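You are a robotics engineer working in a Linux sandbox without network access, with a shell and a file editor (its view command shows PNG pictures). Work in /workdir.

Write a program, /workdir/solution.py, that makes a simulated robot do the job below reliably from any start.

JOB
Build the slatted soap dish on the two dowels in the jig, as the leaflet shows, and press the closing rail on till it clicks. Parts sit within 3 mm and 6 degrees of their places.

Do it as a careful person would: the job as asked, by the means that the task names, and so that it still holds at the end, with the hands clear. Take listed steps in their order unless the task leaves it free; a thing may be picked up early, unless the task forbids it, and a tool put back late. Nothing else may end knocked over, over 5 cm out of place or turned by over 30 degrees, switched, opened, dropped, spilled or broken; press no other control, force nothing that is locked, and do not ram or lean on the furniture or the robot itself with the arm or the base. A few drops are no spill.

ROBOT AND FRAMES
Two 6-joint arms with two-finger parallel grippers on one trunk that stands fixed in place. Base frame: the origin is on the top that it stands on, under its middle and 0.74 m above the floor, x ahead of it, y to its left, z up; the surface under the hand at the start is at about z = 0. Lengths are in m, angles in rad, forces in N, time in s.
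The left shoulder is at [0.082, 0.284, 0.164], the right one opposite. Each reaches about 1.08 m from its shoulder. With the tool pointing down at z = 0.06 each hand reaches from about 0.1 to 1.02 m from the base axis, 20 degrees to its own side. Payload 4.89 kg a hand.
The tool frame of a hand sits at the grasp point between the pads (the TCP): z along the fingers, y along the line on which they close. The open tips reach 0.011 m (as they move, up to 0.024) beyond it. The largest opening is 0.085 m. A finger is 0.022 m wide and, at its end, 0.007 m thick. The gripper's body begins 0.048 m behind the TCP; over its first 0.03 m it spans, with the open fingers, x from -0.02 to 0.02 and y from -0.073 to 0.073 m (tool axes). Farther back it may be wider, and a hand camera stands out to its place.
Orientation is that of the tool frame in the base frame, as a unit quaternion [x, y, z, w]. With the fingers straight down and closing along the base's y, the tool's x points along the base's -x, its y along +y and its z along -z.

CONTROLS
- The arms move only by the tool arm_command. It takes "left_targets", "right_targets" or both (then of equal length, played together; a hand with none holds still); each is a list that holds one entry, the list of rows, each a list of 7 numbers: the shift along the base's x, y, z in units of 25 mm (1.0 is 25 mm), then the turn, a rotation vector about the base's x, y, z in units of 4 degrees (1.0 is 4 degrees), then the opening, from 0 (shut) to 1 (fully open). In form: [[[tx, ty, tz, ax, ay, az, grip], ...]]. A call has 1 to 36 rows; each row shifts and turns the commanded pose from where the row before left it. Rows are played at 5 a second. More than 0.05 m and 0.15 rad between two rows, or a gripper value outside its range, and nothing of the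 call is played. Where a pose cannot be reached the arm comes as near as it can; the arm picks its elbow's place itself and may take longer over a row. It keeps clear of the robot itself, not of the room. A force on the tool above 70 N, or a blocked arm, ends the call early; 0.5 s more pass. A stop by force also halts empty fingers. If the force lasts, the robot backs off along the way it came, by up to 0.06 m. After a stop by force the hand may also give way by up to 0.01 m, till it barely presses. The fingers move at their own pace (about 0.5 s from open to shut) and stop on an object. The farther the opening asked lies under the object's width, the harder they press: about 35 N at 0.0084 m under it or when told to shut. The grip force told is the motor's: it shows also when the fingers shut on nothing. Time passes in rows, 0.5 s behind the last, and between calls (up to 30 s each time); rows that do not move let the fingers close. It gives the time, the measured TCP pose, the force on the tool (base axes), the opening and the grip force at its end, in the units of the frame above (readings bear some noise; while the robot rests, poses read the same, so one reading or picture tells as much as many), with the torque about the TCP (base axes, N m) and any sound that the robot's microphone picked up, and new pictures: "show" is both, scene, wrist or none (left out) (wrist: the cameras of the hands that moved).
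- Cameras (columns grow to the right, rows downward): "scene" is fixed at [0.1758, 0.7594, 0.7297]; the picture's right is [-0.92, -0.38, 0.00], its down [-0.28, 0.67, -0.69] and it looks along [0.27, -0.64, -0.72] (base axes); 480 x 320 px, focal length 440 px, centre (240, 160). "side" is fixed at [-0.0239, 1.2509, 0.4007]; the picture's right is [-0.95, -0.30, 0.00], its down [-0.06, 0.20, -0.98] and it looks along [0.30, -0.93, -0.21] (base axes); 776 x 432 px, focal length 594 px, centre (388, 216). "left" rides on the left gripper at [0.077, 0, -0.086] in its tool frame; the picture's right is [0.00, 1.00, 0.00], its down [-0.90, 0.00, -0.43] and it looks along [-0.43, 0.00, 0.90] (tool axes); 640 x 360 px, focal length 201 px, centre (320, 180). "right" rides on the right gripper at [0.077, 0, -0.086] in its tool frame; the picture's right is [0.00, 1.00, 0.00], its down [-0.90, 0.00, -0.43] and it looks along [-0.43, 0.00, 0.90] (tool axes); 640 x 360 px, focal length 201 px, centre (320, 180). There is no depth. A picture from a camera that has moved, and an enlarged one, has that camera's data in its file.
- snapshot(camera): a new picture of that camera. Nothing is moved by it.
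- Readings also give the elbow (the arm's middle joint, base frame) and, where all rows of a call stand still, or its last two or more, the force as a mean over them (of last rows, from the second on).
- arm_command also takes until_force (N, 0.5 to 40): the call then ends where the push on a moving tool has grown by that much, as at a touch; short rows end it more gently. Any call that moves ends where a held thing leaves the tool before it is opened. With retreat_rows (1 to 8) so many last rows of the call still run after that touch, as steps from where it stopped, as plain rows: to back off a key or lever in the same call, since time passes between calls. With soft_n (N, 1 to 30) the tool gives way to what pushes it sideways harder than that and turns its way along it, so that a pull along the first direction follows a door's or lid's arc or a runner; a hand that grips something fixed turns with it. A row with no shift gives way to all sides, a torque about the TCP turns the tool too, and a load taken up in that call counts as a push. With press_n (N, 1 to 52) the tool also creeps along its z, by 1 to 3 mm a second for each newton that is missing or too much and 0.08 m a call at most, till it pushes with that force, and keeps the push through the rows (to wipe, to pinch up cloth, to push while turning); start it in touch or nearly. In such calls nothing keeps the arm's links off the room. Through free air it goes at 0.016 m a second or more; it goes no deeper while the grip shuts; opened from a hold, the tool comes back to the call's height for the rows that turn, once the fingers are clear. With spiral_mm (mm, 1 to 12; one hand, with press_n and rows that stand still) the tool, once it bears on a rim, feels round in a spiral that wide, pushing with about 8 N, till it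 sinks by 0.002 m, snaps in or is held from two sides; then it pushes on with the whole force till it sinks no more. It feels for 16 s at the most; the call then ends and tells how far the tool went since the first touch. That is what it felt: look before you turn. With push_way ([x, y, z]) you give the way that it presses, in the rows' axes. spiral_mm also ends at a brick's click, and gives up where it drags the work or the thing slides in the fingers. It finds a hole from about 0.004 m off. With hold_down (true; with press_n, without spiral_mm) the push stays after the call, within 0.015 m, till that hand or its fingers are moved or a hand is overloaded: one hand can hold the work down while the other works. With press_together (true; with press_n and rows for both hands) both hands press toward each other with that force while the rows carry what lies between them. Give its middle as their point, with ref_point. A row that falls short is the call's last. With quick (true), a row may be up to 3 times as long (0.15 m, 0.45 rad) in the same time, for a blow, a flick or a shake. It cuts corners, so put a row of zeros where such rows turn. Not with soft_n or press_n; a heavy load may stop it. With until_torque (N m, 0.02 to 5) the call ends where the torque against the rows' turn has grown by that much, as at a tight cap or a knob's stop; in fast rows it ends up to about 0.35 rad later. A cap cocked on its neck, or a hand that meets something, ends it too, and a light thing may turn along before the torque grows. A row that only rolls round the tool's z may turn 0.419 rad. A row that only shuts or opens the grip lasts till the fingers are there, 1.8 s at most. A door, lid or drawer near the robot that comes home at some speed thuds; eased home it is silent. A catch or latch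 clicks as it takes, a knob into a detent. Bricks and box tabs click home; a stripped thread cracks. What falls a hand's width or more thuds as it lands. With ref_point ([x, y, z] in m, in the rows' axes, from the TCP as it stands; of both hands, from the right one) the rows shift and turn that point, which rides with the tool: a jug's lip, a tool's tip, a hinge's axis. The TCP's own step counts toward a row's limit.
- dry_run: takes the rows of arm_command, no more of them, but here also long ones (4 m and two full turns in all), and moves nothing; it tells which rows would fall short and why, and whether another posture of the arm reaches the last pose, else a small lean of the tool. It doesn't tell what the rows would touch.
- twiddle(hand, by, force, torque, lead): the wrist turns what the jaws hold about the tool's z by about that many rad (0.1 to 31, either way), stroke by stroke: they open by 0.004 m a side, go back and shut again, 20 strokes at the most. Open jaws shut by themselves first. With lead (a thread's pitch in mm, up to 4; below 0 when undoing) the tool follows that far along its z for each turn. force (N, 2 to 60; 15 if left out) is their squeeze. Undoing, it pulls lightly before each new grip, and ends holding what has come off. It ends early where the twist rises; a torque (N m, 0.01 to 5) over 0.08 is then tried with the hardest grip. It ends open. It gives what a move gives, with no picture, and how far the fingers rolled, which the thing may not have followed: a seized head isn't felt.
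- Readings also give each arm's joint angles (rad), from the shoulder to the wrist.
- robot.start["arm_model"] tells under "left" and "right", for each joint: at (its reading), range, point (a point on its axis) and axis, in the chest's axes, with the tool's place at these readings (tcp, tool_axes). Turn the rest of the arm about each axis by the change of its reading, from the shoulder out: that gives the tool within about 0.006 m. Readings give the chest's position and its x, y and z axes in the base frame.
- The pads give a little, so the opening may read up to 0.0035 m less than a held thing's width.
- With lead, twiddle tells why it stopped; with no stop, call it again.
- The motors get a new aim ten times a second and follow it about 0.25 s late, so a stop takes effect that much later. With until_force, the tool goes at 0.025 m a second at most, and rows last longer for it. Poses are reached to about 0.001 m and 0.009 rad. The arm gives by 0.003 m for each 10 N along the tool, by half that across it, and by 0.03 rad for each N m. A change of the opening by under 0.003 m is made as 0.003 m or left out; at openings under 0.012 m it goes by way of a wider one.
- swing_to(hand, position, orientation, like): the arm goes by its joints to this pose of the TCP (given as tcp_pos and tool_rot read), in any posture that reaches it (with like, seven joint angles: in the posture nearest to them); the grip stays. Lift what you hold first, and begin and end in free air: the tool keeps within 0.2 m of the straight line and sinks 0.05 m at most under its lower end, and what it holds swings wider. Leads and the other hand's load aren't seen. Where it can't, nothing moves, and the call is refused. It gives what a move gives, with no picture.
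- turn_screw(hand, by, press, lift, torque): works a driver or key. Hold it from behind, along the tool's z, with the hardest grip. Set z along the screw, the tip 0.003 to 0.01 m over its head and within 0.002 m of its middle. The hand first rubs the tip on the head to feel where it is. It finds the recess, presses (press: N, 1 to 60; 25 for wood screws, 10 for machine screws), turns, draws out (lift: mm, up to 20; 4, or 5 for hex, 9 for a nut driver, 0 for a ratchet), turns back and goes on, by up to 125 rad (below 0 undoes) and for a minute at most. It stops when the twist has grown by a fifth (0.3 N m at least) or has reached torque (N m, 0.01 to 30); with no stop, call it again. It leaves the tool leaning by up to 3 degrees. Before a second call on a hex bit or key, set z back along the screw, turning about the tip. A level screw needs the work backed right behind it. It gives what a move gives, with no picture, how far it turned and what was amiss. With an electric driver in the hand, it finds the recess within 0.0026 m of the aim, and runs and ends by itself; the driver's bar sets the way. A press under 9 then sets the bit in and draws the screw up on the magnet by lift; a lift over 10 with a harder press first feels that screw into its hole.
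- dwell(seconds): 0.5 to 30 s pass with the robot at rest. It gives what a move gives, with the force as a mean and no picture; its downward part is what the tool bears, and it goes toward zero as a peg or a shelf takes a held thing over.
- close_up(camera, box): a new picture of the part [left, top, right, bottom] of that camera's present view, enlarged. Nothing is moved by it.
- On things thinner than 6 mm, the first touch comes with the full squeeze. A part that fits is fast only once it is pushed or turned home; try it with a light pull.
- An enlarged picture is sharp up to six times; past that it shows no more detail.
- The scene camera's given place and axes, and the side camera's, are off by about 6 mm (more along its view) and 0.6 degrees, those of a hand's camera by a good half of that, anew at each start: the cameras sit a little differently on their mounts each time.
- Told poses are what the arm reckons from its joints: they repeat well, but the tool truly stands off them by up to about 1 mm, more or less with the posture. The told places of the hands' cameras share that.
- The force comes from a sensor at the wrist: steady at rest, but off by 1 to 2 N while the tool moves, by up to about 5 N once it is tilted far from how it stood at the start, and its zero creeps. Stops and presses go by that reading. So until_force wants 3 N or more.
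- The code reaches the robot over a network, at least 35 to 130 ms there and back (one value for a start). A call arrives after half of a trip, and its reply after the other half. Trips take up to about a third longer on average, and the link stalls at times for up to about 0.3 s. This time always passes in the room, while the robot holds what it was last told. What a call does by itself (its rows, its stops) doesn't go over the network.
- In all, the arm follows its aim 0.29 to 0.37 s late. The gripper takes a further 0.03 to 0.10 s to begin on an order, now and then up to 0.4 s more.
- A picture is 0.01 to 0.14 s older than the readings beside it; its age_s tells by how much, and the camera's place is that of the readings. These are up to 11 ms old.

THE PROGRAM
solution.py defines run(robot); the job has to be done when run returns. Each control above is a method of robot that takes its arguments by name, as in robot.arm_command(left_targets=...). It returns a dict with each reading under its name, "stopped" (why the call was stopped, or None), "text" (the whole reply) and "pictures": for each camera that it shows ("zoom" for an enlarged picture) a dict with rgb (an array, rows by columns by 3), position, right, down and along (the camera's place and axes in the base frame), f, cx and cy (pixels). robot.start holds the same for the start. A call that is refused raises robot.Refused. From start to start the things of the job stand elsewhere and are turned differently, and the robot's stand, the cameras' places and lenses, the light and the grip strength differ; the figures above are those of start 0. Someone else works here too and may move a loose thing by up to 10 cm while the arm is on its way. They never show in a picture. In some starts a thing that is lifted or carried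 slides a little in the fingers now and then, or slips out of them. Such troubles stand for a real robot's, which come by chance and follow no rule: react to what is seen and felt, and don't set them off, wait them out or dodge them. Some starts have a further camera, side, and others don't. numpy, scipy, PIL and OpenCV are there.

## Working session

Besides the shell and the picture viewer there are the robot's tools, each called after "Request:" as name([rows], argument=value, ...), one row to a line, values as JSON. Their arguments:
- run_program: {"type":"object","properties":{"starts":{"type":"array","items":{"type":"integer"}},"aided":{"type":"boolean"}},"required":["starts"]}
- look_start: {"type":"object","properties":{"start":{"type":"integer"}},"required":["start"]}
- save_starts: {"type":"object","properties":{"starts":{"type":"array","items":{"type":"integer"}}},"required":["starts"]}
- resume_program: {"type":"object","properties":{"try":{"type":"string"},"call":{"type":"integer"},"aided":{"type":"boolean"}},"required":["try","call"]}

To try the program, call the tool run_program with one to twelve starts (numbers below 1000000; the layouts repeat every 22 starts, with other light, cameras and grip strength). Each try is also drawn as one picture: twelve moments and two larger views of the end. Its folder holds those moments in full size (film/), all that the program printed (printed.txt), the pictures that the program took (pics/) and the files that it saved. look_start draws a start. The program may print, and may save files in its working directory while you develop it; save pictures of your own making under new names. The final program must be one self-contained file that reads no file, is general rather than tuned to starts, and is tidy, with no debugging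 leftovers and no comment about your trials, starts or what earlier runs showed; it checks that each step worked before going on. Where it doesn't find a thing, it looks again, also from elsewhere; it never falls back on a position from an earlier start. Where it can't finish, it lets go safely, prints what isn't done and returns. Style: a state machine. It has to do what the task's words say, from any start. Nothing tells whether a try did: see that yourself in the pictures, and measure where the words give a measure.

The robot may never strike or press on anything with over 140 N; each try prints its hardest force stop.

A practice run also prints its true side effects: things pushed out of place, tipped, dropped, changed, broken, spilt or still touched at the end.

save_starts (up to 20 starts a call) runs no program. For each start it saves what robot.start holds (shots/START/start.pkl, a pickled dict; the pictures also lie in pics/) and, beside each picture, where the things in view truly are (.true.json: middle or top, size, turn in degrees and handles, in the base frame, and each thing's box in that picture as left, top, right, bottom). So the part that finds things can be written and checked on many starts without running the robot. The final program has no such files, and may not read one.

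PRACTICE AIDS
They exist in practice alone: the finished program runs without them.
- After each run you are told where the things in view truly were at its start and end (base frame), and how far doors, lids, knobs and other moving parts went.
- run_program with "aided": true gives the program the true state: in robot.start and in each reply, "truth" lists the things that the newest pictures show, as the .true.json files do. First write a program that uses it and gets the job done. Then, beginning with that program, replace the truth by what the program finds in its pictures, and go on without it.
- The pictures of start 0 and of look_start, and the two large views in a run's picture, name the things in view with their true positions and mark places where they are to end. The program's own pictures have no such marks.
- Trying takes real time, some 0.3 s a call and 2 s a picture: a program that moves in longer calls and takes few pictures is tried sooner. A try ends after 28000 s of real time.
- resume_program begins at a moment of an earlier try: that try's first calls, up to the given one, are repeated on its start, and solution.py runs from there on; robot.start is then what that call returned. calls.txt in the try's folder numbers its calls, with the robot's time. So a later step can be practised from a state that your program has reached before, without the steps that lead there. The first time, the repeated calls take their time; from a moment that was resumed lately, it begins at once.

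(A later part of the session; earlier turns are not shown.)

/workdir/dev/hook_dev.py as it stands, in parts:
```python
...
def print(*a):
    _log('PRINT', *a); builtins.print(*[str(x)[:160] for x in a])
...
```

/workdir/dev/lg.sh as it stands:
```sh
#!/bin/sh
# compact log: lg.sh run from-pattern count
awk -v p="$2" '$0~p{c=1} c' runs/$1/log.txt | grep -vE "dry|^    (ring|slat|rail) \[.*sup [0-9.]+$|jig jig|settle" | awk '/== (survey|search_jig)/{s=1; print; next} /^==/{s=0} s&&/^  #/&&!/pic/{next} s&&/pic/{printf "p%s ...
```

```bash
cd /workdir; dev/lg.sh 020_start112 "== choose step 0" 40; echo ------; dev/lg.sh 020_start111 "== choose step 14" 70
```

```text
== choose step 0 att 0
 Grasp ring [464.94 97.06 5. ] yaw -0.2 tilt 0.0 sup 1.00 yaw 0 pitch 0.00 off 0.000
== approach step 0 att 1
 #37 t70.8 l n=8 [465.5 95.5 150.1] F [-0.7, -0.3, 0.0] w 0.0292 
 #38 pic 20
 Grasp ring [464.48 96.94 5. ] yaw 0.7 tilt 0.0 sup 1.00 yaw 0 pitch 0.00 off 0.000
== pick_up step 0 att 1
 #39 t72.3 l n=3 [464.4 97. 45.7] F [1.1, -0.6, -0.8] w 0.0292 
 #40 t73.8 l n=4 {'until_force': 6} [464.7 95.6 26.3] F [-0.5, 0.5, 0.6] w 0.0292 
 #41 t75.2 l n=2 [464.7 95.6 26.2] F [-0.7, 0.4, 0.2] w 0.0 
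 #42 t76.5 l n=2 [464.7 95.6 26.2] F [-0.4, 0.4, 0.8] w 0.0289 
PRINT pick_up, part 1: the fingers did not close on the ring
== recover step 0 att 2
 #43 t77.7 l n=2 [464.7 95.6 26.2] F [-0.6, 0.4, 0.3] w 0.0289 
 #44 t78.8 l n=2 [464.7 95.6 26.2] F [-0.6, 0.4, 0.2] w 0.0289 
 #45 t80.4 l n=4 [464.3 95.7 150.2] F [-0.5, 0.0, -0.6] w 0.0289 
== survey step 0 att 2
p21 p22 p23 p24 p25 p26 == choose step 0 att 2
 Grasp ring [382.09 46.22 5. ] yaw 2.3 tilt 0.0 sup 1.00 yaw -180 pitch 0.00 off 0.000
== approach step 0 att 3
 #56 t111.1 l n=28 [383.1 44.8 149.6] F [0.1, -0.3, -0.6] w 0.0289 
 #57 pic 27
 Grasp ring [381.72 45.36 5. ] yaw 1.7 tilt 0.0 sup 1.00 yaw -180 pitch 0.00 off 0.000
== pick_up step 0 att 3
 #58 t112.6 l n=3 [381.6 44.9 46.4] F [-0.2, -0.3, -1.3] w 0.0289 
 #59 t114.3 l n=5 {'until_force': 6} [382. 44.2 25.9] F [0.7, 0.0, -0.7] w 0.0289 
 #60 t115.9 l n=2 [382.1 44.1 25.9] F [0.4, -0.1, -0.8] w 0.0157 
 #61 pic 28
 held ring [ 0.09 0. 20.99] yaw -2.0 tilt 0.4 sup 1.00 -> seen ring [-0.25 0.11 20.99] yaw -2.0 tilt 0.4 sup 1.00
 #62 t117.6 l n=4 [382. 44.6 149.8] F [0.6, -0.2, -1.1] w 0.0157 
== aim step 0 att 3
 #63 t124.3 l n=30 [340.2 158.8 149.8] F [-0.3, -0.5, -0.6] w 0.0157 
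 #64 pic 29
 held ring [-0.25 0.11 20.99] yaw -2.0 tilt 0.4 sup 1.00 -> seen ring [-0.26 0.11 20.99] yaw -2.0 tilt 0.4 sup 1.00
== thread step 0 att 3
 #65 t125.4 l n=1 [328.1 160.1 150.4] F [0.0, 0.3, -0.9] w 0.0157 
 #66 t126.6 l n=2 [328.5 159.9 141.8] F [-0.4, -0.8, -0.5] w 0.0157 
 #67 t127.7 l n=2 [327.4 159.6 141.9] F [-0.3, -0.4, -0.7] w 0.0157 
 #68 t132.5 l n=20 {'until_force': 3.5} [327.6 159.6 132.1] F [-0.4, 0.0, -0.5] w 0.0157 
 #69 t136.0 l n=14 {'until_force': 8} [327.4 159.6 66.3] F [0.6, -0.6, -1.1] w 0.0157 
------
== choose step 14 att 0
 Grasp rail [251.67 323.12 6. ] yaw 176.9 tilt 0.0 sup 0.98 yaw -3 pitch 0.00 off 0.040
== approach step 14 att 1
 #309 t491.9 l n=10 [289.9 320.1 150.3] F [-1.1, -1.2, -0.1] w 0.0389 
 #310 pic 77
 Grasp rail [251.85 322.5 6. ] yaw 177.0 tilt 0.0 sup 0.92 yaw -3 pitch 0.00 off 0.040
== pick_up step 14 att 1
 #311 t493.3 l n=3 [291.7 321.1 48.1] F [-0.4, -1.0, 0.1] w 0.0389 
 #312 t495.0 l n=5 {'until_force': 6} [290.8 320.9 26.4] F [-0.8, -0.6, 0.2] w 0.0389 
 #313 t496.2 l n=2 [290.7 320.9 26.6] F [-0.8, 0.0, 1.0] w 0.0259 
 #314 t497.7 l n=4 [290.8 320.1 150. ] F [-0.9, -0.8, -0.6] w 0.0259 
== set_down step 14 att 1
 #316 t500.9 l n=4 [389.3 307.8 160.1] F [-1.5, -0.3, -0.6] w 0.0259 
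 #317 t502.2 l n=3 [387.9 308.2 51.9] F [-1.2, -0.3, 0.7] w 0.0259 
 #318 t504.7 l n=9 {'until_force': 4} [388.9 308.8 26.5] F [-0.3, -0.7, 0.5] w 0.0259 
 #319 t506.0 l n=2 [388.8 308.8 26.4] F [-0.5, -0.6, 0.7] w 0.0396 
 #320 t507.5 l n=4 [389.6 307.7 160.1] F [-0.8, -0.2, -0.4] w 0.0396 
== choose step 14 att 1
 Grasp rail [350.03 310.85 6. ] yaw 177.0 tilt 0.0 sup 1.00 yaw -3 pitch 0.00 off 0.000
== approach step 14 att 2
 #322 t508.9 l n=2 [349.2 310.6 149.7] F [-1.1, -0.7, 0.2] w 0.0396 
 #323 pic 78
 Grasp rail [349.84 310.74 6. ] yaw 177.2 tilt 0.0 sup 0.92 yaw -3 pitch 0.00 off 0.000
== pick_up step 14 att 2
 #324 t510.3 l n=3 [349. 310.3 48.3] F [-0.4, -0.9, 0.3] w 0.0396 
 #325 t512.0 l n=5 {'until_force': 6} [348.8 311.1 25. ] F [-1.4, -0.5, 0.7] w 0.0396 
 #326 t513.7 l n=2 [348.8 311.1 25. ] F [-1.5, -0.6, 0.7] w 0.0259 
 #327 pic 79
 held rail [-0.24 0. 19.04] yaw -0.1 tilt 0.1 sup 0.92 -> seen rail [-0.43 -0.05 21.06] yaw -0.1 tilt 0.1 sup 0.94
 #328 t515.5 l n=4 [350. 311.1 148. ] F [-0.7, -0.8, -0.4] w 0.0 stopped in row 4 (left hand): the held thing left the tool
PRINT pick_up, part 15: stopped in row 4 (left hand): the held thing left the tool
== recover step 14 att 3
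 #329 t516.5 l n=2 [349.9 311.1 148. ] F [-0.9, -1.1, -0.4] w 0.0 
 #330 t518.0 l n=2 [349.9 311.1 148. ] F [-0.7, -0.9, -0.4] w 0.03 
== survey step 14 att 3
p80 p81 p82 p83 p84 p85 == choose step 14 att 3
 Grasp rail [351.52 297.97 6. ] yaw 162.5 tilt 0.0 sup 1.00 yaw -18 pitch 0.00 off 0.000
== approach step 14 att 4
 #341 t533.1 l n=10 [351. 298.5 150. ] F [-0.5, -0.8, 0.5] w 0.0389 
 #342 pic 86
 Grasp rail [351.77 296.95 6. ] yaw 162.5 tilt 0.0 sup 0.91 yaw -17 pitch 0.00 off 0.000
== pick_up step 14 att 4
 #343 t534.5 l n=3 [350.2 297.1 48.7] F [-1.0, 0.1, 0.0] w 0.0389 
 #344 t536.1 l n=5 {'until_force': 6} [351.4 297.6 25.8] F [-1.1, -0.7, 0.8] w 0.0389 
 #345 t537.4 l n=2 [351.4 297.7 25.9] F [-1.3, -0.9, 0.8] w 0.0259 
 #346 pic 87
 held rail [ 0.05 0. 19.86] yaw -0.3 tilt 0.5 sup 0.91 -> seen rail [ 0.26 -0.07 21.88] yaw -0.2 tilt 0.5 sup 0.97
 #347 t539.1 l n=4 [350.1 296.4 149.8] F [-0.6, -0.5, -0.6] w 0.0259 
== aim step 14 att 4
 #348 t541.9 l n=10 [379. 118.8 149.6] F [-0.6, -0.4, -0.6] w 0.0259 
 #349 pic 88
 held rail [ 0.26 -0.07 21.88] yaw -0.2 tilt 0.5 sup 0.97 -> seen rail [ 0.75 -0.12 21.1 ] yaw -0.2 tilt 0.5 sup 0.94
== thread step 14 att 4
 #350 t543.4 l n=2 [327.1 120. 150. ] F [-0.3, -0.7, -0.7] w 0.0259 
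 #351 t544.5 l n=2 [328.7 119.1 143.2] F [-1.2, -0.5, 0.1] w 0.0259 
 #352 t545.5 l n=2 [327.6 118.6 143.2] F [-1.3, -0.7, -0.4] w 0.0259 
 #353 t550.2 l n=20 {'until_force': 3.5} [327.5 118.6 133.9] F [-0.5, -0.3, -0.2] w 0.0259 
 #354 t551.5 l n=2 [327.7 118.5 132.7] F [-0.9, -0.3, 0.3] w 0.0392 
 #355 t552.4 l n=1 [327.6 118.7 150.9] F [-0.3, -0.2, -0.8] w 0.0392 
== inspect step 14 att 4
 #356 pic 89
 TINT 0.471
 TINT 0.507
== press step 14 att 4
 #357 t553.4 l n=1 [328.2 120. 157.5] F [-1.1, -0.8, 0.0] w 0.0392 
 #358 t554.6 l n=2 [327.3 119.5 157.1] F [-1.1, -0.3, -0.5] w 0.0 
 #359 t557.6 l n=12 {'until_force': 5} [328.1 119.8 139.1] F [-0.5, -0.3, 0.8] w 0.0 STOP12 as much as was asked
 #360 t560.3 l n=10 {'press_n': 25} [328.8 119.6 137.6] F [-3.2, 1.5, 26.3] w 0.0 ['heard: snap']
 #361 t561.2 l n=1 [326.1 119.7 148.4] F [-0.6, -0.4, -0.5] w 0.0 
 #362 t562.1 l n=1 [328.2 120.6 158.4] F [-0.8, -0.8, -0.5] w 0.0 
```

View /workdir/runs/020_start111/film.png

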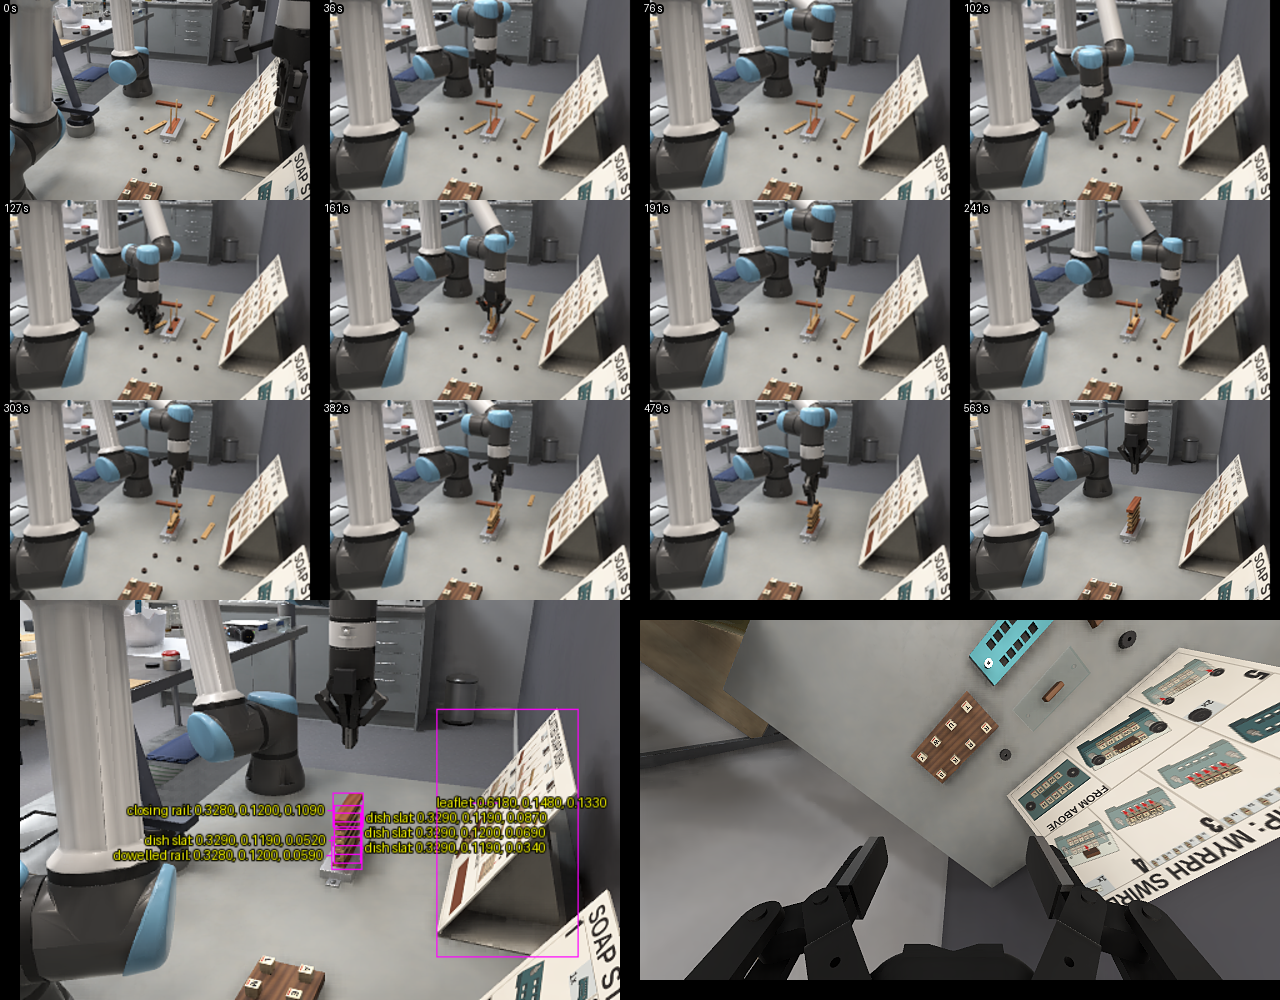

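Request:
run_program(starts=[125,126,127,128,129,130,131,136])

```text
start 125: the program ran to its end; ended at 527 s after 342 calls; force stops 0; side effects: none; picture: runs/021_start125/film.png
truly, at the start (base frame, m): spacer ring middle [0.34, -0.096, 0.005], turned 14.0 degrees; spacer ring middle [0.235, -0.009, 0.005], turned -7.0 degrees; dish slat middle [0.173, 0.302, 0.004], turned -4.0 degrees; spacer ring middle [0.282, -0.116, 0.005], turned 76.0 degrees; spacer ring middle [0.373, -0.049, 0.005], turned -161.0 degrees; dish slat middle [0.123, 0.11, 0.004], turned 180.0 degrees; spacer ring middle [0.416, -0.035, 0.005], turned -153.0 degrees; spacer ring middle [0.192, 0.037, 0.005], turned -152.0 degrees; dish slat middle [0.417, 0.103, 0.004], turned -87.0 degrees; spacer ring middle [0.384, 0.212, 0.005], turned 154.0 degrees; spacer ring middle [0.151, -0.16, 0.005], turned -173.0 degrees; dish slat middle [0.382, 0.35, 0.004], turned 23.0 degrees; spacer ring middle [0.24, 0.196, 0.005], turned 80.0 degrees; spacer ring middle [0.226, -0.127, 0.005], turned -2.0 degrees; closing rail middle [0.365, 0.065, 0.006], turned -94.0 degrees; leaflet middle [0.575, 0.054, 0.133], turned -90.0 degrees
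truly, at the end (base frame, m): spacer ring middle [0.278, 0.109, 0.078], turned 114.0 degrees; spacer ring middle [0.279, 0.109, 0.025], turned -22.0 degrees; dish slat middle [0.278, 0.07, 0.087], turned -90.0 degrees; spacer ring middle [0.278, 0.109, 0.096], turned 141.0 degrees; spacer ring middle [0.278, 0.029, 0.043], turned -158.0 degrees; dish slat middle [0.279, 0.07, 0.034], turned 90.0 degrees; spacer ring middle [0.278, 0.03, 0.061], turned -158.0 degrees; spacer ring middle [0.278, 0.029, 0.025], turned -173.0 degrees; dish slat middle [0.278, 0.07, 0.069], turned -90.0 degrees; spacer ring middle [0.279, 0.11, 0.043], turned -114.0 degrees; dish slat middle [0.278, 0.069, 0.052], turned -90.0 degrees; spacer ring middle [0.278, 0.109, 0.061], turned 140.0 degrees; spacer ring middle [0.278, 0.029, 0.078], turned -3.0 degrees; closing rail middle [0.278, 0.07, 0.109], turned 90.0 degrees; dowelled rail middle [0.278, 0.07, 0.059], turned -90.0 degrees; leaflet middle [0.575, 0.054, 0.133], turned -90.0 degrees
the soap dish is built

start 126: the program ran to its end; ended at 514 s after 334 calls; force stops 0; side effects: none; picture: runs/021_start126/film.png
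truly, at the start (base frame, m): spacer ring middle [0.242, 0.185, 0.005], turned -65.0 degrees; spacer ring middle [0.27, 0.056, 0.005], turned -61.0 degrees; dish slat middle [0.216, 0.278, 0.004], turned 162.0 degrees; spacer ring middle [0.239, -0.102, 0.005], turned -82.0 degrees; spacer ring middle [0.463, 0.155, 0.005], turned -175.0 degrees; dish slat middle [0.428, 0.059, 0.004], turned 104.0 degrees; spacer ring middle [0.401, -0.028, 0.005], turned 117.0 degrees; spacer ring middle [0.374, -0.102, 0.005], turned 22.0 degrees; dish slat middle [0.496, 0.394, 0.004], turned 92.0 degrees; spacer ring middle [0.27, -0.034, 0.005], turned 126.0 degrees; spacer ring middle [0.428, -0.087, 0.005], turned -27.0 degrees; dish slat middle [0.456, 0.277, 0.004], turned 92.0 degrees; spacer ring middle [0.273, 0.012, 0.005], turned 16.0 degrees; spacer ring middle [0.342, -0.028, 0.005], turned -35.0 degrees; closing rail middle [0.531, -0.187, 0.006], turned 155.0 degrees; leaflet middle [0.627, 0.127, 0.133], turned -91.0 degrees
truly, at the end (base frame, m): spacer ring middle [0.329, 0.16, 0.043], turned 12.0 degrees; spacer ring middle [0.328, 0.08, 0.025], turned -81.0 degrees; dish slat middle [0.328, 0.119, 0.087], turned 90.0 degrees; spacer ring middle [0.328, 0.08, 0.096], turned -81.0 degrees; spacer ring middle [0.329, 0.08, 0.043], turned -172.0 degrees; dish slat middle [0.328, 0.12, 0.034], turned 90.0 degrees; spacer ring middle [0.329, 0.159, 0.078], turned -171.0 degrees; spacer ring middle [0.329, 0.079, 0.078], turned 22.0 degrees; dish slat middle [0.328, 0.12, 0.069], turned 90.0 degrees; spacer ring middle [0.329, 0.16, 0.061], turned -145.0 degrees; spacer ring middle [0.329, 0.16, 0.096], turned 66.0 degrees; dish slat middle [0.329, 0.12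, 0.052], turned 90.0 degrees; spacer ring middle [0.329, 0.159, 0.025], turned 26.0 degrees; spacer ring middle [0.329, 0.08, 0.061], turned -35.0 degrees; closing rail middle [0.328, 0.12, 0.109], turned 90.0 degrees; dowelled rail middle [0.328, 0.12, 0.059], turned -90.0 degrees
the soap dish is built

start 127: the program ran to its end; ended at 593 s after 376 calls; force stops 0; side effects: none; picture: runs/021_start127/film.png
truly, at the start (base frame, m): spacer ring middle [0.254, 0.173, 0.005], turned -81.0 degrees; spacer ring middle [0.272, -0.067, 0.005], turned 154.0 degrees; dish slat middle [0.213, 0.29, 0.004], turned -178.0 degrees; spacer ring middle [0.258, 0.209, 0.005], turned -150.0 degrees; spacer ring middle [0.257, -0.027, 0.005], turned 172.0 degrees; dish slat middle [0.21, 0.396, 0.004], turned 114.0 degrees; spacer ring middle [0.393, 0.21, 0.005], turned 156.0 degrees; spacer ring middle [0.491, 0.078, 0.005], turned 107.0 degrees; dish slat middle [0.348, 0.42, 0.004], turned -74.0 degrees; spacer ring middle [0.454, 0.077, 0.005], turned -127.0 degrees; spacer ring middle [0.479, 0.032, 0.005], turned -76.0 degrees; dish slat middle [0.462, 0.359, 0.004], turned -120.0 degrees; spacer ring middle [0.467, -0.131, 0.005], turned 112.0 degrees; spacer ring middle [0.349, 0.277, 0.005], turned 88.0 degrees; closing rail middle [0.406, 0.098, 0.006], turned 86.0 degrees; display soap middle [0.638, 0.445, 0.037], turned -81.0 degrees
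truly, at the end (base frame, m): spacer ring middle [0.254, 0.173, 0.005], turned -81.0 degrees; spacer ring middle [0.328, 0.079, 0.043], turned 157.0 degrees; dish slat middle [0.329, 0.119, 0.06], turned 90.0 degrees; spacer ring middle [0.258, 0.209, 0.005], turned -150.0 degrees; spacer ring middle [0.328, 0.159, 0.043], turned -113.0 degrees; dish slat middle [0.328, 0.12, 0.068], turned 90.0 degrees; spacer ring middle [0.329, 0.159, 0.025], turned 159.0 degrees; spacer ring middle [0.491, 0.078, 0.005], turned 107.0 degrees; dish slat middle [0.328, 0.119, 0.052], turned -90.0 degrees; spacer ring middle [0.454, 0.077, 0.005], turned -127.0 degrees; spacer ring middle [0.479, 0.032, 0.005], turned -76.0 degrees; dish slat middle [0.328, 0.119, 0.034], turned 90.0 degrees; spacer ring middle [0.467, -0.131, 0.005], turned 112.0 degrees; spacer ring middle [0.328, 0.079, 0.025], turned 86.0 degrees; closing rail middle [0.406, 0.098, 0.006], turned 86.0 degrees; dowelled rail middle [0.328, 0.12, 0.059], turned -90.0 degrees
the fingertips find no slat in its place
the slat has slid in the fingers
pick_up, part 6: the fingers did not close on the slat
the slat has slid in the fingers
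the fingertips find no slat in its place
the fingertips find no slat in its place
no slat can be found or reached
not done: slat, ring, ring, slat, ring, ring, slat, ring, ring, rail not fixed on the dowels

start 128: the program ran to its end; ended at 542 s after 335 calls; force stops 0; side effects: none; picture: runs/021_start128/film.png
truly, at the start (base frame, m): spacer ring middle [0.273, -0.133, 0.005], turned 18.0 degrees; spacer ring middle [0.245, -0.074, 0.005], turned 85.0 degrees; dish slat middle [0.18, 0.212, 0.004], turned 141.0 degrees; spacer ring middle [0.4, 0.073, 0.005], turned -143.0 degrees; spacer ring middle [0.457, 0.199, 0.005], turned -69.0 degrees; dish slat middle [0.324, 0.307, 0.004], turned 127.0 degrees; spacer ring middle [0.331, -0.033, 0.005], turned 99.0 degrees; spacer ring middle [0.185, 0.097, 0.005], turned 147.0 degrees; dish slat middle [0.485, 0.422, 0.004], turned -151.0 degrees; spacer ring middle [0.405, -0.026, 0.005], turned -14.0 degrees; spacer ring middle [0.248, 0.127, 0.005], turned -9.0 degrees; dish slat middle [0.441, 0.028, 0.004], turned -172.0 degrees; spacer ring middle [0.349, -0.131, 0.005], turned -81.0 degrees; spacer ring middle [0.381, 0.146, 0.005], turned 53.0 degrees; closing rail middle [0.493, -0.194, 0.006], turned -138.0 degrees; leaflet middle [0.622, 0.12, 0.133], turned -90.0 degrees
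truly, at the end (base frame, m): spacer ring middle [0.329, 0.16, 0.096], turned 110.0 degrees; spacer ring middle [0.328, 0.159, 0.078], turned 174.0 degrees; dish slat middle [0.328, 0.12, 0.087], turned 90.0 degrees; spacer ring middle [0.328, 0.08, 0.096], turned 22.0 degrees; spacer ring middle [0.329, 0.079, 0.043], turned -68.0 degrees; dish slat middle [0.328, 0.12, 0.052], turned 90.0 degrees; spacer ring middle [0.329, 0.079, 0.061], turned 100.0 degrees; spacer ring middle [0.329, 0.159, 0.043], turned -98.0 degrees; dish slat middle [0.329, 0.119, 0.069], turned 90.0 degrees; spacer ring middle [0.329, 0.159, 0.061], turned 52.0 degrees; spacer ring middle [0.328, 0.08, 0.025], turned -15.0 degrees; dish slat middle [0.329, 0.119, 0.034], turned 90.0 degrees; spacer ring middle [0.328, 0.08, 0.078], turned -81.0 degrees; spacer ring middle [0.329, 0.159, 0.025], turned -156.0 degrees; closing rail middle [0.328, 0.12, 0.109], turned 90.0 degrees; dowelled rail middle [0.328, 0.12, 0.059], turned -90.0 degrees
the soap dish is built

start 129: the program ran to its end; ended at 586 s after 375 calls; force stops 0; side effects: none; picture: runs/021_start129/film.png
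truly, at the start (base frame, m): spacer ring middle [0.325, -0.112, 0.005], turned -150.0 degrees; spacer ring middle [0.38, 0.176, 0.005], turned 40.0 degrees; dish slat middle [0.142, 0.303, 0.004], turned -26.0 degrees; spacer ring middle [0.313, -0.071, 0.005], turned 6.0 degrees; spacer ring middle [0.373, 0.005, 0.005], turned 6.0 degrees; dish slat middle [0.236, 0.256, 0.004], turned 87.0 degrees; spacer ring middle [0.272, 0.053, 0.005], turned 3.0 degrees; spacer ring middle [0.475, -0.115, 0.005], turned 102.0 degrees; dish slat middle [0.286, 0.391, 0.004], turned 70.0 degrees; spacer ring middle [0.364, -0.114, 0.005], turned -153.0 degrees; spacer ring middle [0.244, 0.163, 0.005], turned 142.0 degrees; dish slat middle [0.444, 0.359, 0.004], turned -168.0 degrees; spacer ring middle [0.418, -0.064, 0.005], turned 18.0 degrees; spacer ring middle [0.224, 0.026, 0.005], turned -7.0 degrees; closing rail middle [0.457, 0.168, 0.006], turned 83.0 degrees; leaflet middle [0.629, 0.13, 0.133], turned -91.0 degrees
truly, at the end (base frame, m): spacer ring middle [0.328, 0.079, 0.078], turned -174.0 degrees; spacer ring middle [0.329, 0.16, 0.043], turned 67.0 degrees; dish slat middle [0.329, 0.12, 0.087], turned -90.0 degrees; spacer ring middle [0.328, 0.16, 0.078], turned 97.0 degrees; spacer ring middle [0.329, 0.16, 0.025], turned -65.0 degrees; dish slat middle [0.329, 0.12, 0.052], turned -90.0 degrees; spacer ring middle [0.328, 0.08, 0.025], turned 3.0 degrees; spacer ring middle [0.328, 0.08, 0.096], turned 102.0 degrees; dish slat middle [0.329, 0.119, 0.069], turned -90.0 degrees; spacer ring middle [0.328, 0.16, 0.096], turned -66.0 degrees; spacer ring middle [0.329, 0.16, 0.061], turned -172.0 degrees; dish slat middle [0.329, 0.119, 0.034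], turned 90.0 degrees; spacer ring middle [0.329, 0.08, 0.061], turned 20.0 degrees; spacer ring middle [0.329, 0.08, 0.043], turned -8.0 degrees; closing rail middle [0.328, 0.12, 0.109], turned -90.0 degrees; dowelled rail middle [0.328, 0.12, 0.059], turned -90.0 degrees
the soap dish is built

start 130: the program ran to its end; ended at 558 s after 362 calls; force stops 0; side effects: none; picture: runs/021_start130/film.png
truly, at the start (base frame, m): spacer ring middle [0.277, -0.166, 0.005], turned -45.0 degrees; spacer ring middle [0.305, -0.073, 0.005], turned 122.0 degrees; dish slat middle [0.256, 0.371, 0.004], turned -172.0 degrees; spacer ring middle [0.165, -0.136, 0.005], turned -145.0 degrees; spacer ring middle [0.224, 0.002, 0.005], turned -134.0 degrees; dish slat middle [0.183, 0.119, 0.004], turned -150.0 degrees; spacer ring middle [0.265, -0.088, 0.005], turned -5.0 degrees; spacer ring middle [0.049, -0.116, 0.005], turned 108.0 degrees; dish slat middle [0.029, 0.17, 0.004], turned 79.0 degrees; spacer ring middle [0.243, -0.123, 0.005], turned -134.0 degrees; spacer ring middle [0.337, 0.148, 0.005], turned 23.0 degrees; dish slat middle [0.195, 0.251, 0.004], turned 66.0 degrees; spacer ring middle [0.34, 0.195, 0.005], turned -123.0 degrees; spacer ring middle [0.397, -0.14, 0.005], turned -7.0 degrees; closing rail middle [0.134, 0.007, 0.006], turned 154.0 degrees; leaflet middle [0.575, 0.04, 0.133], turned -90.0 degrees
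truly, at the end (base frame, m): spacer ring middle [0.279, 0.11, 0.096], turned 46.0 degrees; dish slat middle [0.279, 0.07, 0.069], turned 90.0 degrees; spacer ring middle [0.278, 0.029, 0.078], turned 167.0 degrees; spacer ring middle [0.278, 0.03, 0.025], turned -132.0 degrees; dish slat middle [0.279, 0.07, 0.034], turned 90.0 degrees; spacer ring middle [0.279, 0.109, 0.061], turned 129.0 degrees; dish slat middle [0.279, 0.069, 0.052], turned -90.0 degrees; spacer ring middle [0.279, 0.109, 0.078], turned -44.0 degrees; spacer ring middle [0.279, 0.11, 0.025], turned 167.0 degrees; dish slat middle [0.278, 0.069, 0.087], turned 90.0 degrees; spacer ring middle [0.279, 0.109, 0.043], turned -31.0 degrees; spacer ring middle [0.279, 0.029, 0.061], turned -8.0 degrees; closing rail middle [0.278, 0.07, 0.109], turned 90.0 degrees; dowelled rail middle [0.278, 0.07, 0.059], turned -90.0 degrees; leaflet middle [0.575, 0.04, 0.133], turned -90.0 degrees; letter holder middle [0.288, -0.755, 0.008], turned -90.0 degrees
the soap dish is built

start 131: the program ran to its end; ended at 628 s after 378 calls; force stops 0; side effects: none; picture: runs/021_start131/film.png
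truly, at the start (base frame, m): spacer ring middle [0.416, 0.112, 0.005], turned -14.0 degrees; spacer ring middle [0.345, -0.037, 0.005], turned 119.0 degrees; dish slat middle [0.265, 0.332, 0.004], turned -167.0 degrees; spacer ring middle [0.162, -0.054, 0.005], turned 36.0 degrees; spacer ring middle [0.297, 0.264, 0.005], turned -143.0 degrees; dish slat middle [0.232, 0.091, 0.004], turned -128.0 degrees; spacer ring middle [0.398, 0.163, 0.005], turned -120.0 degrees; spacer ring middle [0.222, -0.157, 0.005], turned 76.0 degrees; dish slat middle [0.447, 0.219, 0.004], turned -167.0 degrees; spacer ring middle [0.387, -0.098, 0.005], turned -39.0 degrees; spacer ring middle [0.244, -0.031, 0.005], turned -145.0 degrees; dish slat middle [0.405, 0.397, 0.004], turned -136.0 degrees; spacer ring middle [0.46, -0.175, 0.005], turned 61.0 degrees; spacer ring middle [0.469, 0.146, 0.005], turned 179.0 degrees; closing rail middle [0.408, 0.017, 0.006], turned -110.0 degrees; leaflet middle [0.622, 0.12, 0.133], turned -90.0 degrees
truly, at the end (base frame, m): spacer ring middle [0.328, 0.159, 0.043], turned 92.0 degrees; spacer ring middle [0.329, 0.08, 0.078], turned 114.0 degrees; dish slat middle [0.328, 0.119, 0.087], turned 90.0 degrees; spacer ring middle [0.328, 0.079, 0.096], turned -120.0 degrees; dish slat middle [0.329, 0.119, 0.052], turned 90.0 degrees; spacer ring middle [0.329, 0.159, 0.061], turned 45.0 degrees; spacer ring middle [0.329, 0.16, 0.078], turned 155.0 degrees; dish slat middle [0.328, 0.119, 0.034], turned 90.0 degrees; spacer ring middle [0.329, 0.079, 0.043], turned -22.0 degrees; spacer ring middle [0.329, 0.079, 0.025], turned -145.0 degrees; dish slat middle [0.329, 0.119, 0.069], turned 90.0 degrees; spacer ring middle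 [0.328, 0.16, 0.096], turned 155.0 degrees; spacer ring middle [0.329, 0.159, 0.025], turned 178.0 degrees; closing rail middle [0.328, 0.12, 0.109], turned 90.0 degrees; dowelled rail middle [0.328, 0.12, 0.059], turned -90.0 degrees; leaflet middle [0.622, 0.12, 0.133], turned -90.0 degrees
pick_up, part 2: the fingers did not close on the ring
the soap dish is built

start 136: the program ran to its end; ended at 593 s after 372 calls; force stops 0; side effects: none; picture: runs/021_start136/film.png
truly, at the start (base frame, m): spacer ring middle [0.043, 0.058, 0.005], turned 3.0 degrees; spacer ring middle [0.133, 0.035, 0.005], turned 20.0 degrees; dish slat middle [0.248, -0.11, 0.004], turned 176.0 degrees; spacer ring middle [0.196, -0.169, 0.005], turned -28.0 degrees; spacer ring middle [0.319, 0.122, 0.005], turned -83.0 degrees; dish slat middle [0.108, 0.18, 0.004], turned 31.0 degrees; spacer ring middle [0.302, 0.04, 0.005], turned -136.0 degrees; spacer ring middle [0.091, 0.054, 0.005], turned -92.0 degrees; dish slat middle [0.236, 0.249, 0.004], turned -92.0 degrees; spacer ring middle [0.269, -0.062, 0.005], turned -121.0 degrees; spacer ring middle [0.174, -0.014, 0.005], turned -179.0 degrees; dish slat middle [0.264, 0.412, 0.004], turned 85.0 degrees; spacer ring middle [0.321, -0.207, 0.005], turned 51.0 degrees; spacer ring middle [0.118, -0.102, 0.005], turned 83.0 degrees; closing rail middle [0.377, 0.173, 0.006], turned 108.0 degrees; leaflet middle [0.522, 0.07, 0.133], turned -90.0 degrees
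truly, at the end (base frame, m): spacer ring middle [0.228, 0.109, 0.078], turned 110.0 degrees; spacer ring middle [0.228, 0.03, 0.025], turned 25.0 degrees; dish slat middle [0.228, 0.069, 0.034], turned 90.0 degrees; spacer ring middle [0.228, 0.029, 0.078], turned -24.0 degrees; spacer ring middle [0.228, 0.109, 0.043], turned 34.0 degrees; dish slat middle [0.228, 0.07, 0.069], turned -90.0 degrees; spacer ring middle [0.228, 0.109, 0.096], turned 5.0 degrees; spacer ring middle [0.228, 0.03, 0.043], turned -98.0 degrees; dish slat middle [0.228, 0.07, 0.052], turned 90.0 degrees; spacer ring middle [0.228, 0.029, 0.061], turned -111.0 degrees; spacer ring middle [0.228, 0.109, 0.025], turned -177.0 degrees; dish slat middle [0.228, 0.069, 0.087], turned -90.0 degrees; spacer ring middle [0.228, 0.03, 0.096], turned 34.0 degrees; spacer ring middle [0.228, 0.109, 0.061], turned 172.0 degrees; closing rail middle [0.228, 0.07, 0.109], turned 90.0 degrees; dowelled rail middle [0.228, 0.07, 0.059], turned -90.0 degrees
the soap dish is built
```

```bash
cd /workdir && dev/lg.sh 021_start127 "== thread step 5" 60; echo; grep -A8 "== tamp" runs/021_start127/log.txt | grep -E "tamp|until" | cut -c1-130
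```

```text
== thread step 5 att 1
 #147 t254.4 l n=2 [329. 120.5 151.8] F [0.0, 0.6, 0.7] w 0.0193 
 #148 t255.5 l n=2 [327.3 121.2 144.7] F [-0.7, 0.0, 0.7] w 0.0193 
 #149 t256.6 l n=2 [328. 120.1 144.6] F [-0.9, 0.1, 0.9] w 0.0193 
 #150 t261.6 l n=21 {'until_force': 3.5} [327.7 119.7 134.3] F [-0.6, 0.7, 1.2] w 0.0193 
 #151 t264.7 l n=12 {'until_force': 8} [327.7 120. 76.6] F [-0.3, -0.4, 0.1] w 0.0188 
 #152 t266.0 l n=2 [327.7 120. 76.6] F [-0.1, -0.6, 0.5] w 0.0325 
 #153 t267.1 l n=2 [327.5 119.7 152. ] F [0.2, 0.4, 0.1] w 0.0325 
== tamp step 5 att 1
 #154 t268.7 l n=1 [327.3 119.9 151.7] F [-0.1, -0.1, 0.7] w 0.0 
 #155 t272.6 l n=16 {'until_force': 10} [327.6 120.6 79.2] F [-1.4, -0.5, 9.4] w 0.0 
 #156 t273.7 l n=2 [326.5 120.9 148.9] F [-0.5, 0.2, 0.2] w 0.0 
 #157 t275.0 l n=2 [326.7 120.7 148.9] F [-0.3, 0.1, 0.1] w 0.03 
PRINT the fingertips find no slat in its place
== survey step 5 att 1
p43 p44 p45 p46 p47 p48 == search_jig step 5 att 1
p49 p50 ring [254.2 173.11 5. ] yaw 0.0 tilt 0.0 sup 1.00 bottom 0.0
 ring [258.31 208.93 5. ] yaw 0.7 tilt 0.0 sup 1.00 bottom 0.0
 rail [408.17 98.25 6. ] yaw 86.3 tilt 0.0 sup 1.00 bottom 0.0
 ring [456.64 76.43 5. ] yaw 1.0 tilt 0.0 sup 1.00 bottom 0.0
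== choose step 5 att 1
 Grasp slat [213.14 289.17 4. ] yaw 2.3 tilt 0.0 sup 1.00 yaw 2 pitch 0.30 off 0.040
== approach step 5 att 2
 #174 t296.1 l n=8 [317.3 267.6 162.3] F [-0.3, 0.1, 1.4] w 0.0328 
 #175 t297.2 l n=2 [274.9 291.9 107.8] F [-0.3, 1.1, 1.4] w 0.0328 
 #176 pic 51
 Grasp slat [213.55 289.19 4. ] yaw 2.3 tilt 0.0 sup 0.92 yaw 2 pitch 0.30 off 0.040
== pick_up step 5 att 2
 #177 t298.4 l n=2 [259.2 291.8 48.4] F [-1.0, 0.6, 2.2] w 0.0328 
 #178 t299.9 l n=4 {'until_force': 6} [260.4 291.5 30.3] F [-0.6, 1.2, 1.8] w 0.0328 
 #179 t301.2 l n=2 [260.4 291.5 30.3] F [-0.6, 1.1, 1.9] w 0.0188 
 #180 t302.8 l n=4 [317. 267.5 162.1] F [-0.2, 1.5, 1.1] w 0.0188 
== set_down step 5 att 2
 #182 t305.4 l n=4 [397.4 271.9 161.4] F [-0.8, 0.6, 1.3] w 0.0188 
 #183 t306.8 l n=3 [396.5 272.6 55.6] F [0.1, 0.6, 1.4] w 0.0188 
 #184 t309.3 l n=9 {'until_force': 4} [396.2 272.6 30.5] F [-0.6, 1.2, 2.3] w 0.0188 
 #185 t310.6 l n=2 [396.2 272.6 30.5] F [-0.8, 1.3, 2.5] w 0.0319 
 #186 t312.1 l n=4 [396.8 273. 162.1] F [-0.2, 0.9, 0.7] w 0.0319 
== choose step 5 att 2
 Grasp slat [349.31 270.21 4. ] yaw 2.7 tilt 0.0 sup 1.00 yaw 3 pitch 0.00 off 0.000
== approach step 5 att 3
 #188 t313.7 l n=3 [349.2 270.1 151.7] F [-0.1, 0.4, 0.4] w 0.0319 
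 #189 pic 52
 Grasp slat [349.31 269.98 4. ] yaw 3.0 tilt 0.0 sup 0.93 yaw 3 pitch 0.00 off 0.000
== pick_up step 5 att 3
 #190 t315.1 l n=3 [347.4 270.6 46.1] F [-0.8, -0.3, 1.7] w 0.0319 
 #191 t316.6 l n=4 {'until_force': 6} [349.1 270.7 28.2] F [-0.8, -0.2, 0.4] w 0.0319 
 #192 t317.9 l n=2 [349.1 270.6 28.2] F [-0.8, 0.0, 0.7] w 0.0188 
 #193 pic 53
 held slat [ 0.57 0. 22.27] yaw -179.8 tilt 0.2 sup 0.93 -> seen slat [ 1.21 0.09 24.43] yaw 179.9 tilt 0.2 sup 0.89
 #194 t319.6 l n=4 [347.7 270.8 151.5] F [0.6, 0.2, 0.0] w 0.0188 
== aim step 5 att 3
 #195 t323.3 l n=15 [377.6 118.9 151.5] F [0.2, -0.4, 0.2] w 0.0188 
 #196 pic 54
 held slat [ 1.21 0.09 24.43] yaw 179.9 tilt 0.2 sup 0.89 -> seen slat [ 3.1 0.15 18.39] yaw 179.9 tilt 3.3 sup 0.74
PRINT the slat has slid in the fingers
== set_down step 5 att 3
 #198 t326.9 l n=6 [388.9 248.7 161.7] F [-0.3, -0.7, -0.4] w 0.0188 
 #199 t328.2 l n=3 [388.5 247.2 53. ] F [0.4, 0.5, 0.2] w 0.0188 
 #200 t331.0 l n=9 {'until_force': 4} [389.7 247.1 28.3] F [-0.1, 0.0, 1.5] w 0.0188 STOP9 as much as was asked

== tamp step 2 att 1
  #90 t162.9 l n=19 {'until_force': 10} [328.8 119.4  61.9] F [-1.3, 0.3, 2.5] w 0.0 stopped in row 19 (left hand): the force on t
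== tamp step 5 att 1
  #155 t272.6 l n=16 {'until_force': 10} [327.6 120.6  79.2] F [-1.4, -0.5, 9.4] w 0.0  
== tamp step 5 att 7
  #260 t427.9 l n=16 {'until_force': 10} [328.2 119.1  87.4] F [0.3, 0.8, 2.3] w 0.0 stopped in row 16 (left hand): the force on t
== tamp step 5 att 9
  #308 t497.4 l n=16 {'until_force': 10} [327.9 120.7  95.3] F [0.1, -0.2, 1.9] w 0.0 stopped in row 14 (left hand): the force on 
```

```bash
cd /workdir && python3 - <<'E'
import re,glob,numpy as np
for f in sorted(glob.glob('runs/01[789]*/log.txt')+glob.glob('runs/02*/log.txt')):
    L=open(f).read().split('\n'); out=[]
    for i,l in enumerate(L):
        m=re.match(r'== tamp step (\d+)',l)
        if m:
            for k in L[i+1:i+4]:
                if 'until_force' in k:
                    p=re.search(r'\} \[\s*([-\d.]+)\s+([-\d.]+)\s+([-\d.]+)\s*\] F \[([-\d.]+), ([-\d.]+), ([-\d.]+)\]',k)
                    home=20+18*(int(m[1])//3+1)+24
                    out.append('%+.1f(%s)'%(float(p[3])-home,p[6]))
    print(f.split('/')[1],' '.join(out))
E
```

```text
017_start116 
017_start117 
017_start118 
017_start119 
017_start120 
017_start121 
017_start122 
017_start124 
018_start12 -0.3(1.4) -0.7(1.9) -0.9(1.2) -6.4(-0.6)
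018_start3 -0.1(2.8) -0.4(2.4) -6.3(1.9)
018_start7 -4.7(-0.2) +0.0(1.3) -0.3(1.4) -6.4(-0.1) -0.4(0.9)
018_start8 -4.7(0.3) -0.1(2.1) -7.0(0.0) -5.4(0.5) -0.3(1.5) -5.7(0.1) -0.5(2.0)
019_start12 -0.4(2.4) -0.6(1.8) -0.8(1.6) -0.9(1.4)
019_start3 -4.8(0.5) -0.1(2.6) -0.1(2.9) -5.5(1.9) -0.5(3.2)
019_start7 -5.1(0.1) -0.2(0.7) -0.2(0.7) -5.5(-0.3) -0.4(1.2) -0.7(1.6)
019_start8 -6.9(0.5) -0.1(2.1) -7.3(0.3) -0.3(2.0) -5.7(0.4) -0.5(1.9) -6.1(0.4) -0.7(2.1)
020_start110 -0.2(2.5) -0.3(2.2) -0.7(2.3) -0.8(2.8)
020_start111 -0.4(1.3) -0.8(1.9) -0.9(2.0) -1.1(1.6)
020_start112 -0.2(0.4) -0.1(-0.1) -0.6(0.9) -0.9(1.1)
020_start113 -0.4(1.2) -0.5(1.4) -0.6(2.1) -0.9(1.6)
020_start115 -0.3(2.7) -0.5(2.3) -0.9(2.3) -0.9(2.1)
020_start123 -0.5(2.1) -0.6(1.7) -0.8(2.6) -1.1(2.2)
021_start125 -0.1(1.7) -0.3(2.1) -0.5(2.9) -0.7(2.1)
021_start126 -0.6(1.5) -0.6(1.1) -0.9(1.4) -1.3(1.5)
021_start127 -0.1(2.5) -0.8(9.4) +7.4(2.3) +15.3(1.9)
021_start128 +0.1(1.7) -0.2(2.1) -0.4(2.6) -0.7(2.3)
021_start129 +0.2(1.9) -0.1(2.0) -0.4(1.6) -0.5(2.5)
021_start130 -0.1(1.3) -0.4(2.1) -0.9(2.3) -0.7(2.3)
021_start131 -0.7(2.3) -0.6(2.6) -0.9(2.8) -1.2(3.1)
021_start136 +0.0(1.4) -0.3(1.4) -0.5(1.5) -0.8(2.2)
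```

```bash
cd /workdir && python3 - <<'E'
import re,glob,numpy as np
for f in sorted(glob.glob('runs/017*/log.txt')+glob.glob('runs/02*/log.txt')):
    L=open(f).read().split('\n'); ring=[];bar=[];step=None
    for i,l in enumerate(L):
        m=re.match(r'== inspect step (\d+)',l)
        if m: step=int(m[1])
        if 'TINT' in l: (bar if step%3==2 else ring).append(float(l.split()[1]))
    thr=[];pr=[]
    for i,l in enumerate(L):
        if l.startswith('== press'):
            for k in L[i+1:i+7]:
                p=re.search(r'\{(.*)\} \[\s*([-\d.]+)\s+([-\d.]+)\s+([-\d.]+)\s*\] F \[([-\d.]+), ([-\d.]+), ([-\d.]+)\]',k)
                if p: pr.append('%s z%.1f F%s %s'%(p[1][-2:],float(p[4])-139,p[7],'snap' if 'snap' in k else ''))
    print(f.split('/')[1],'ring %.3f..%.3f  bar %.3f..%.3f'%(min(ring),max(ring),min(bar),max(bar)),pr)
E
```

```text
017_start116 ring 0.102..0.144  bar 0.391..0.510 [' 5 z0.8 F1.9 ', '25 z-0.8 F24.8 snap']
017_start117 ring 0.088..0.136  bar 0.328..0.483 [' 5 z0.6 F1.1 ', '25 z-0.8 F24.0 snap']
017_start118 ring 0.121..0.161  bar 0.465..0.585 [' 5 z0.2 F1.8 ', '25 z-1.1 F24.4 snap']
017_start119 ring 0.117..0.153  bar 0.412..0.553 [' 5 z0.3 F1.7 ', '25 z-1.2 F24.4 snap']
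017_start120 ring 0.120..0.165  bar 0.428..0.534 [' 5 z0.5 F0.9 ', '25 z-0.9 F24.5 snap']
017_start121 ring 0.109..0.140  bar 0.389..0.506 [' 5 z0.7 F1.6 ', '25 z-1.1 F26.2 snap']
017_start122 ring 0.114..0.158  bar 0.424..0.546 [' 5 z0.8 F1.5 ', '25 z-0.7 F25.0 snap']
017_start124 ring 0.099..0.153  bar 0.387..0.491 [' 5 z0.0 F1.1 ', '25 z-1.2 F23.8 snap']
020_start110 ring 0.092..0.162  bar 0.416..0.532 [' 5 z0.5 F1.7 ', '25 z-0.8 F27.0 snap']
020_start111 ring 0.113..0.172  bar 0.432..0.527 [' 5 z0.1 F0.8 ', '25 z-1.4 F26.3 snap']
020_start112 ring 0.097..0.138  bar 0.393..0.501 [' 5 z0.7 F0.0 ', '25 z-0.9 F22.7 snap']
020_start113 ring 0.096..0.142  bar 0.352..0.500 [' 5 z0.3 F1.0 ', '25 z-0.9 F24.2 snap']
020_start115 ring 0.117..0.164  bar 0.415..0.532 [' 5 z0.4 F1.2 ', '25 z-1.2 F24.4 snap']
020_start123 ring 0.106..0.150  bar 0.410..0.529 [' 5 z0.4 F1.8 ', '25 z-1.1 F24.1 snap']
021_start125 ring 0.100..0.144  bar 0.366..0.501 [' 5 z0.9 F2.0 ', '25 z-0.8 F23.8 snap']
021_start126 ring 0.110..0.175  bar 0.481..0.576 [' 5 z0.0 F1.2 ', '25 z-1.2 F26.1 snap']
021_start127 ring 0.104..0.163  bar 0.427..0.505 []
021_start128 ring 0.097..0.154  bar 0.393..0.499 [' 5 z0.9 F1.0 ', '25 z-0.6 F24.2 snap']
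021_start129 ring 0.118..0.182  bar 0.468..0.551 [' 5 z1.0 F1.8 ', '25 z-0.6 F26.9 snap']
021_start130 ring 0.094..0.132  bar 0.374..0.504 [' 5 z0.8 F1.5 ', '25 z-0.7 F26.4 snap']
021_start131 ring 0.105..0.156  bar 0.421..0.511 [' 5 z0.3 F2.5 ', '25 z-1.3 F25.2 snap']
021_start136 ring 0.122..0.179  bar 0.455..0.594 [' 5 z0.7 F0.9 ', '25 z-0.9 F24.4 snap']
```

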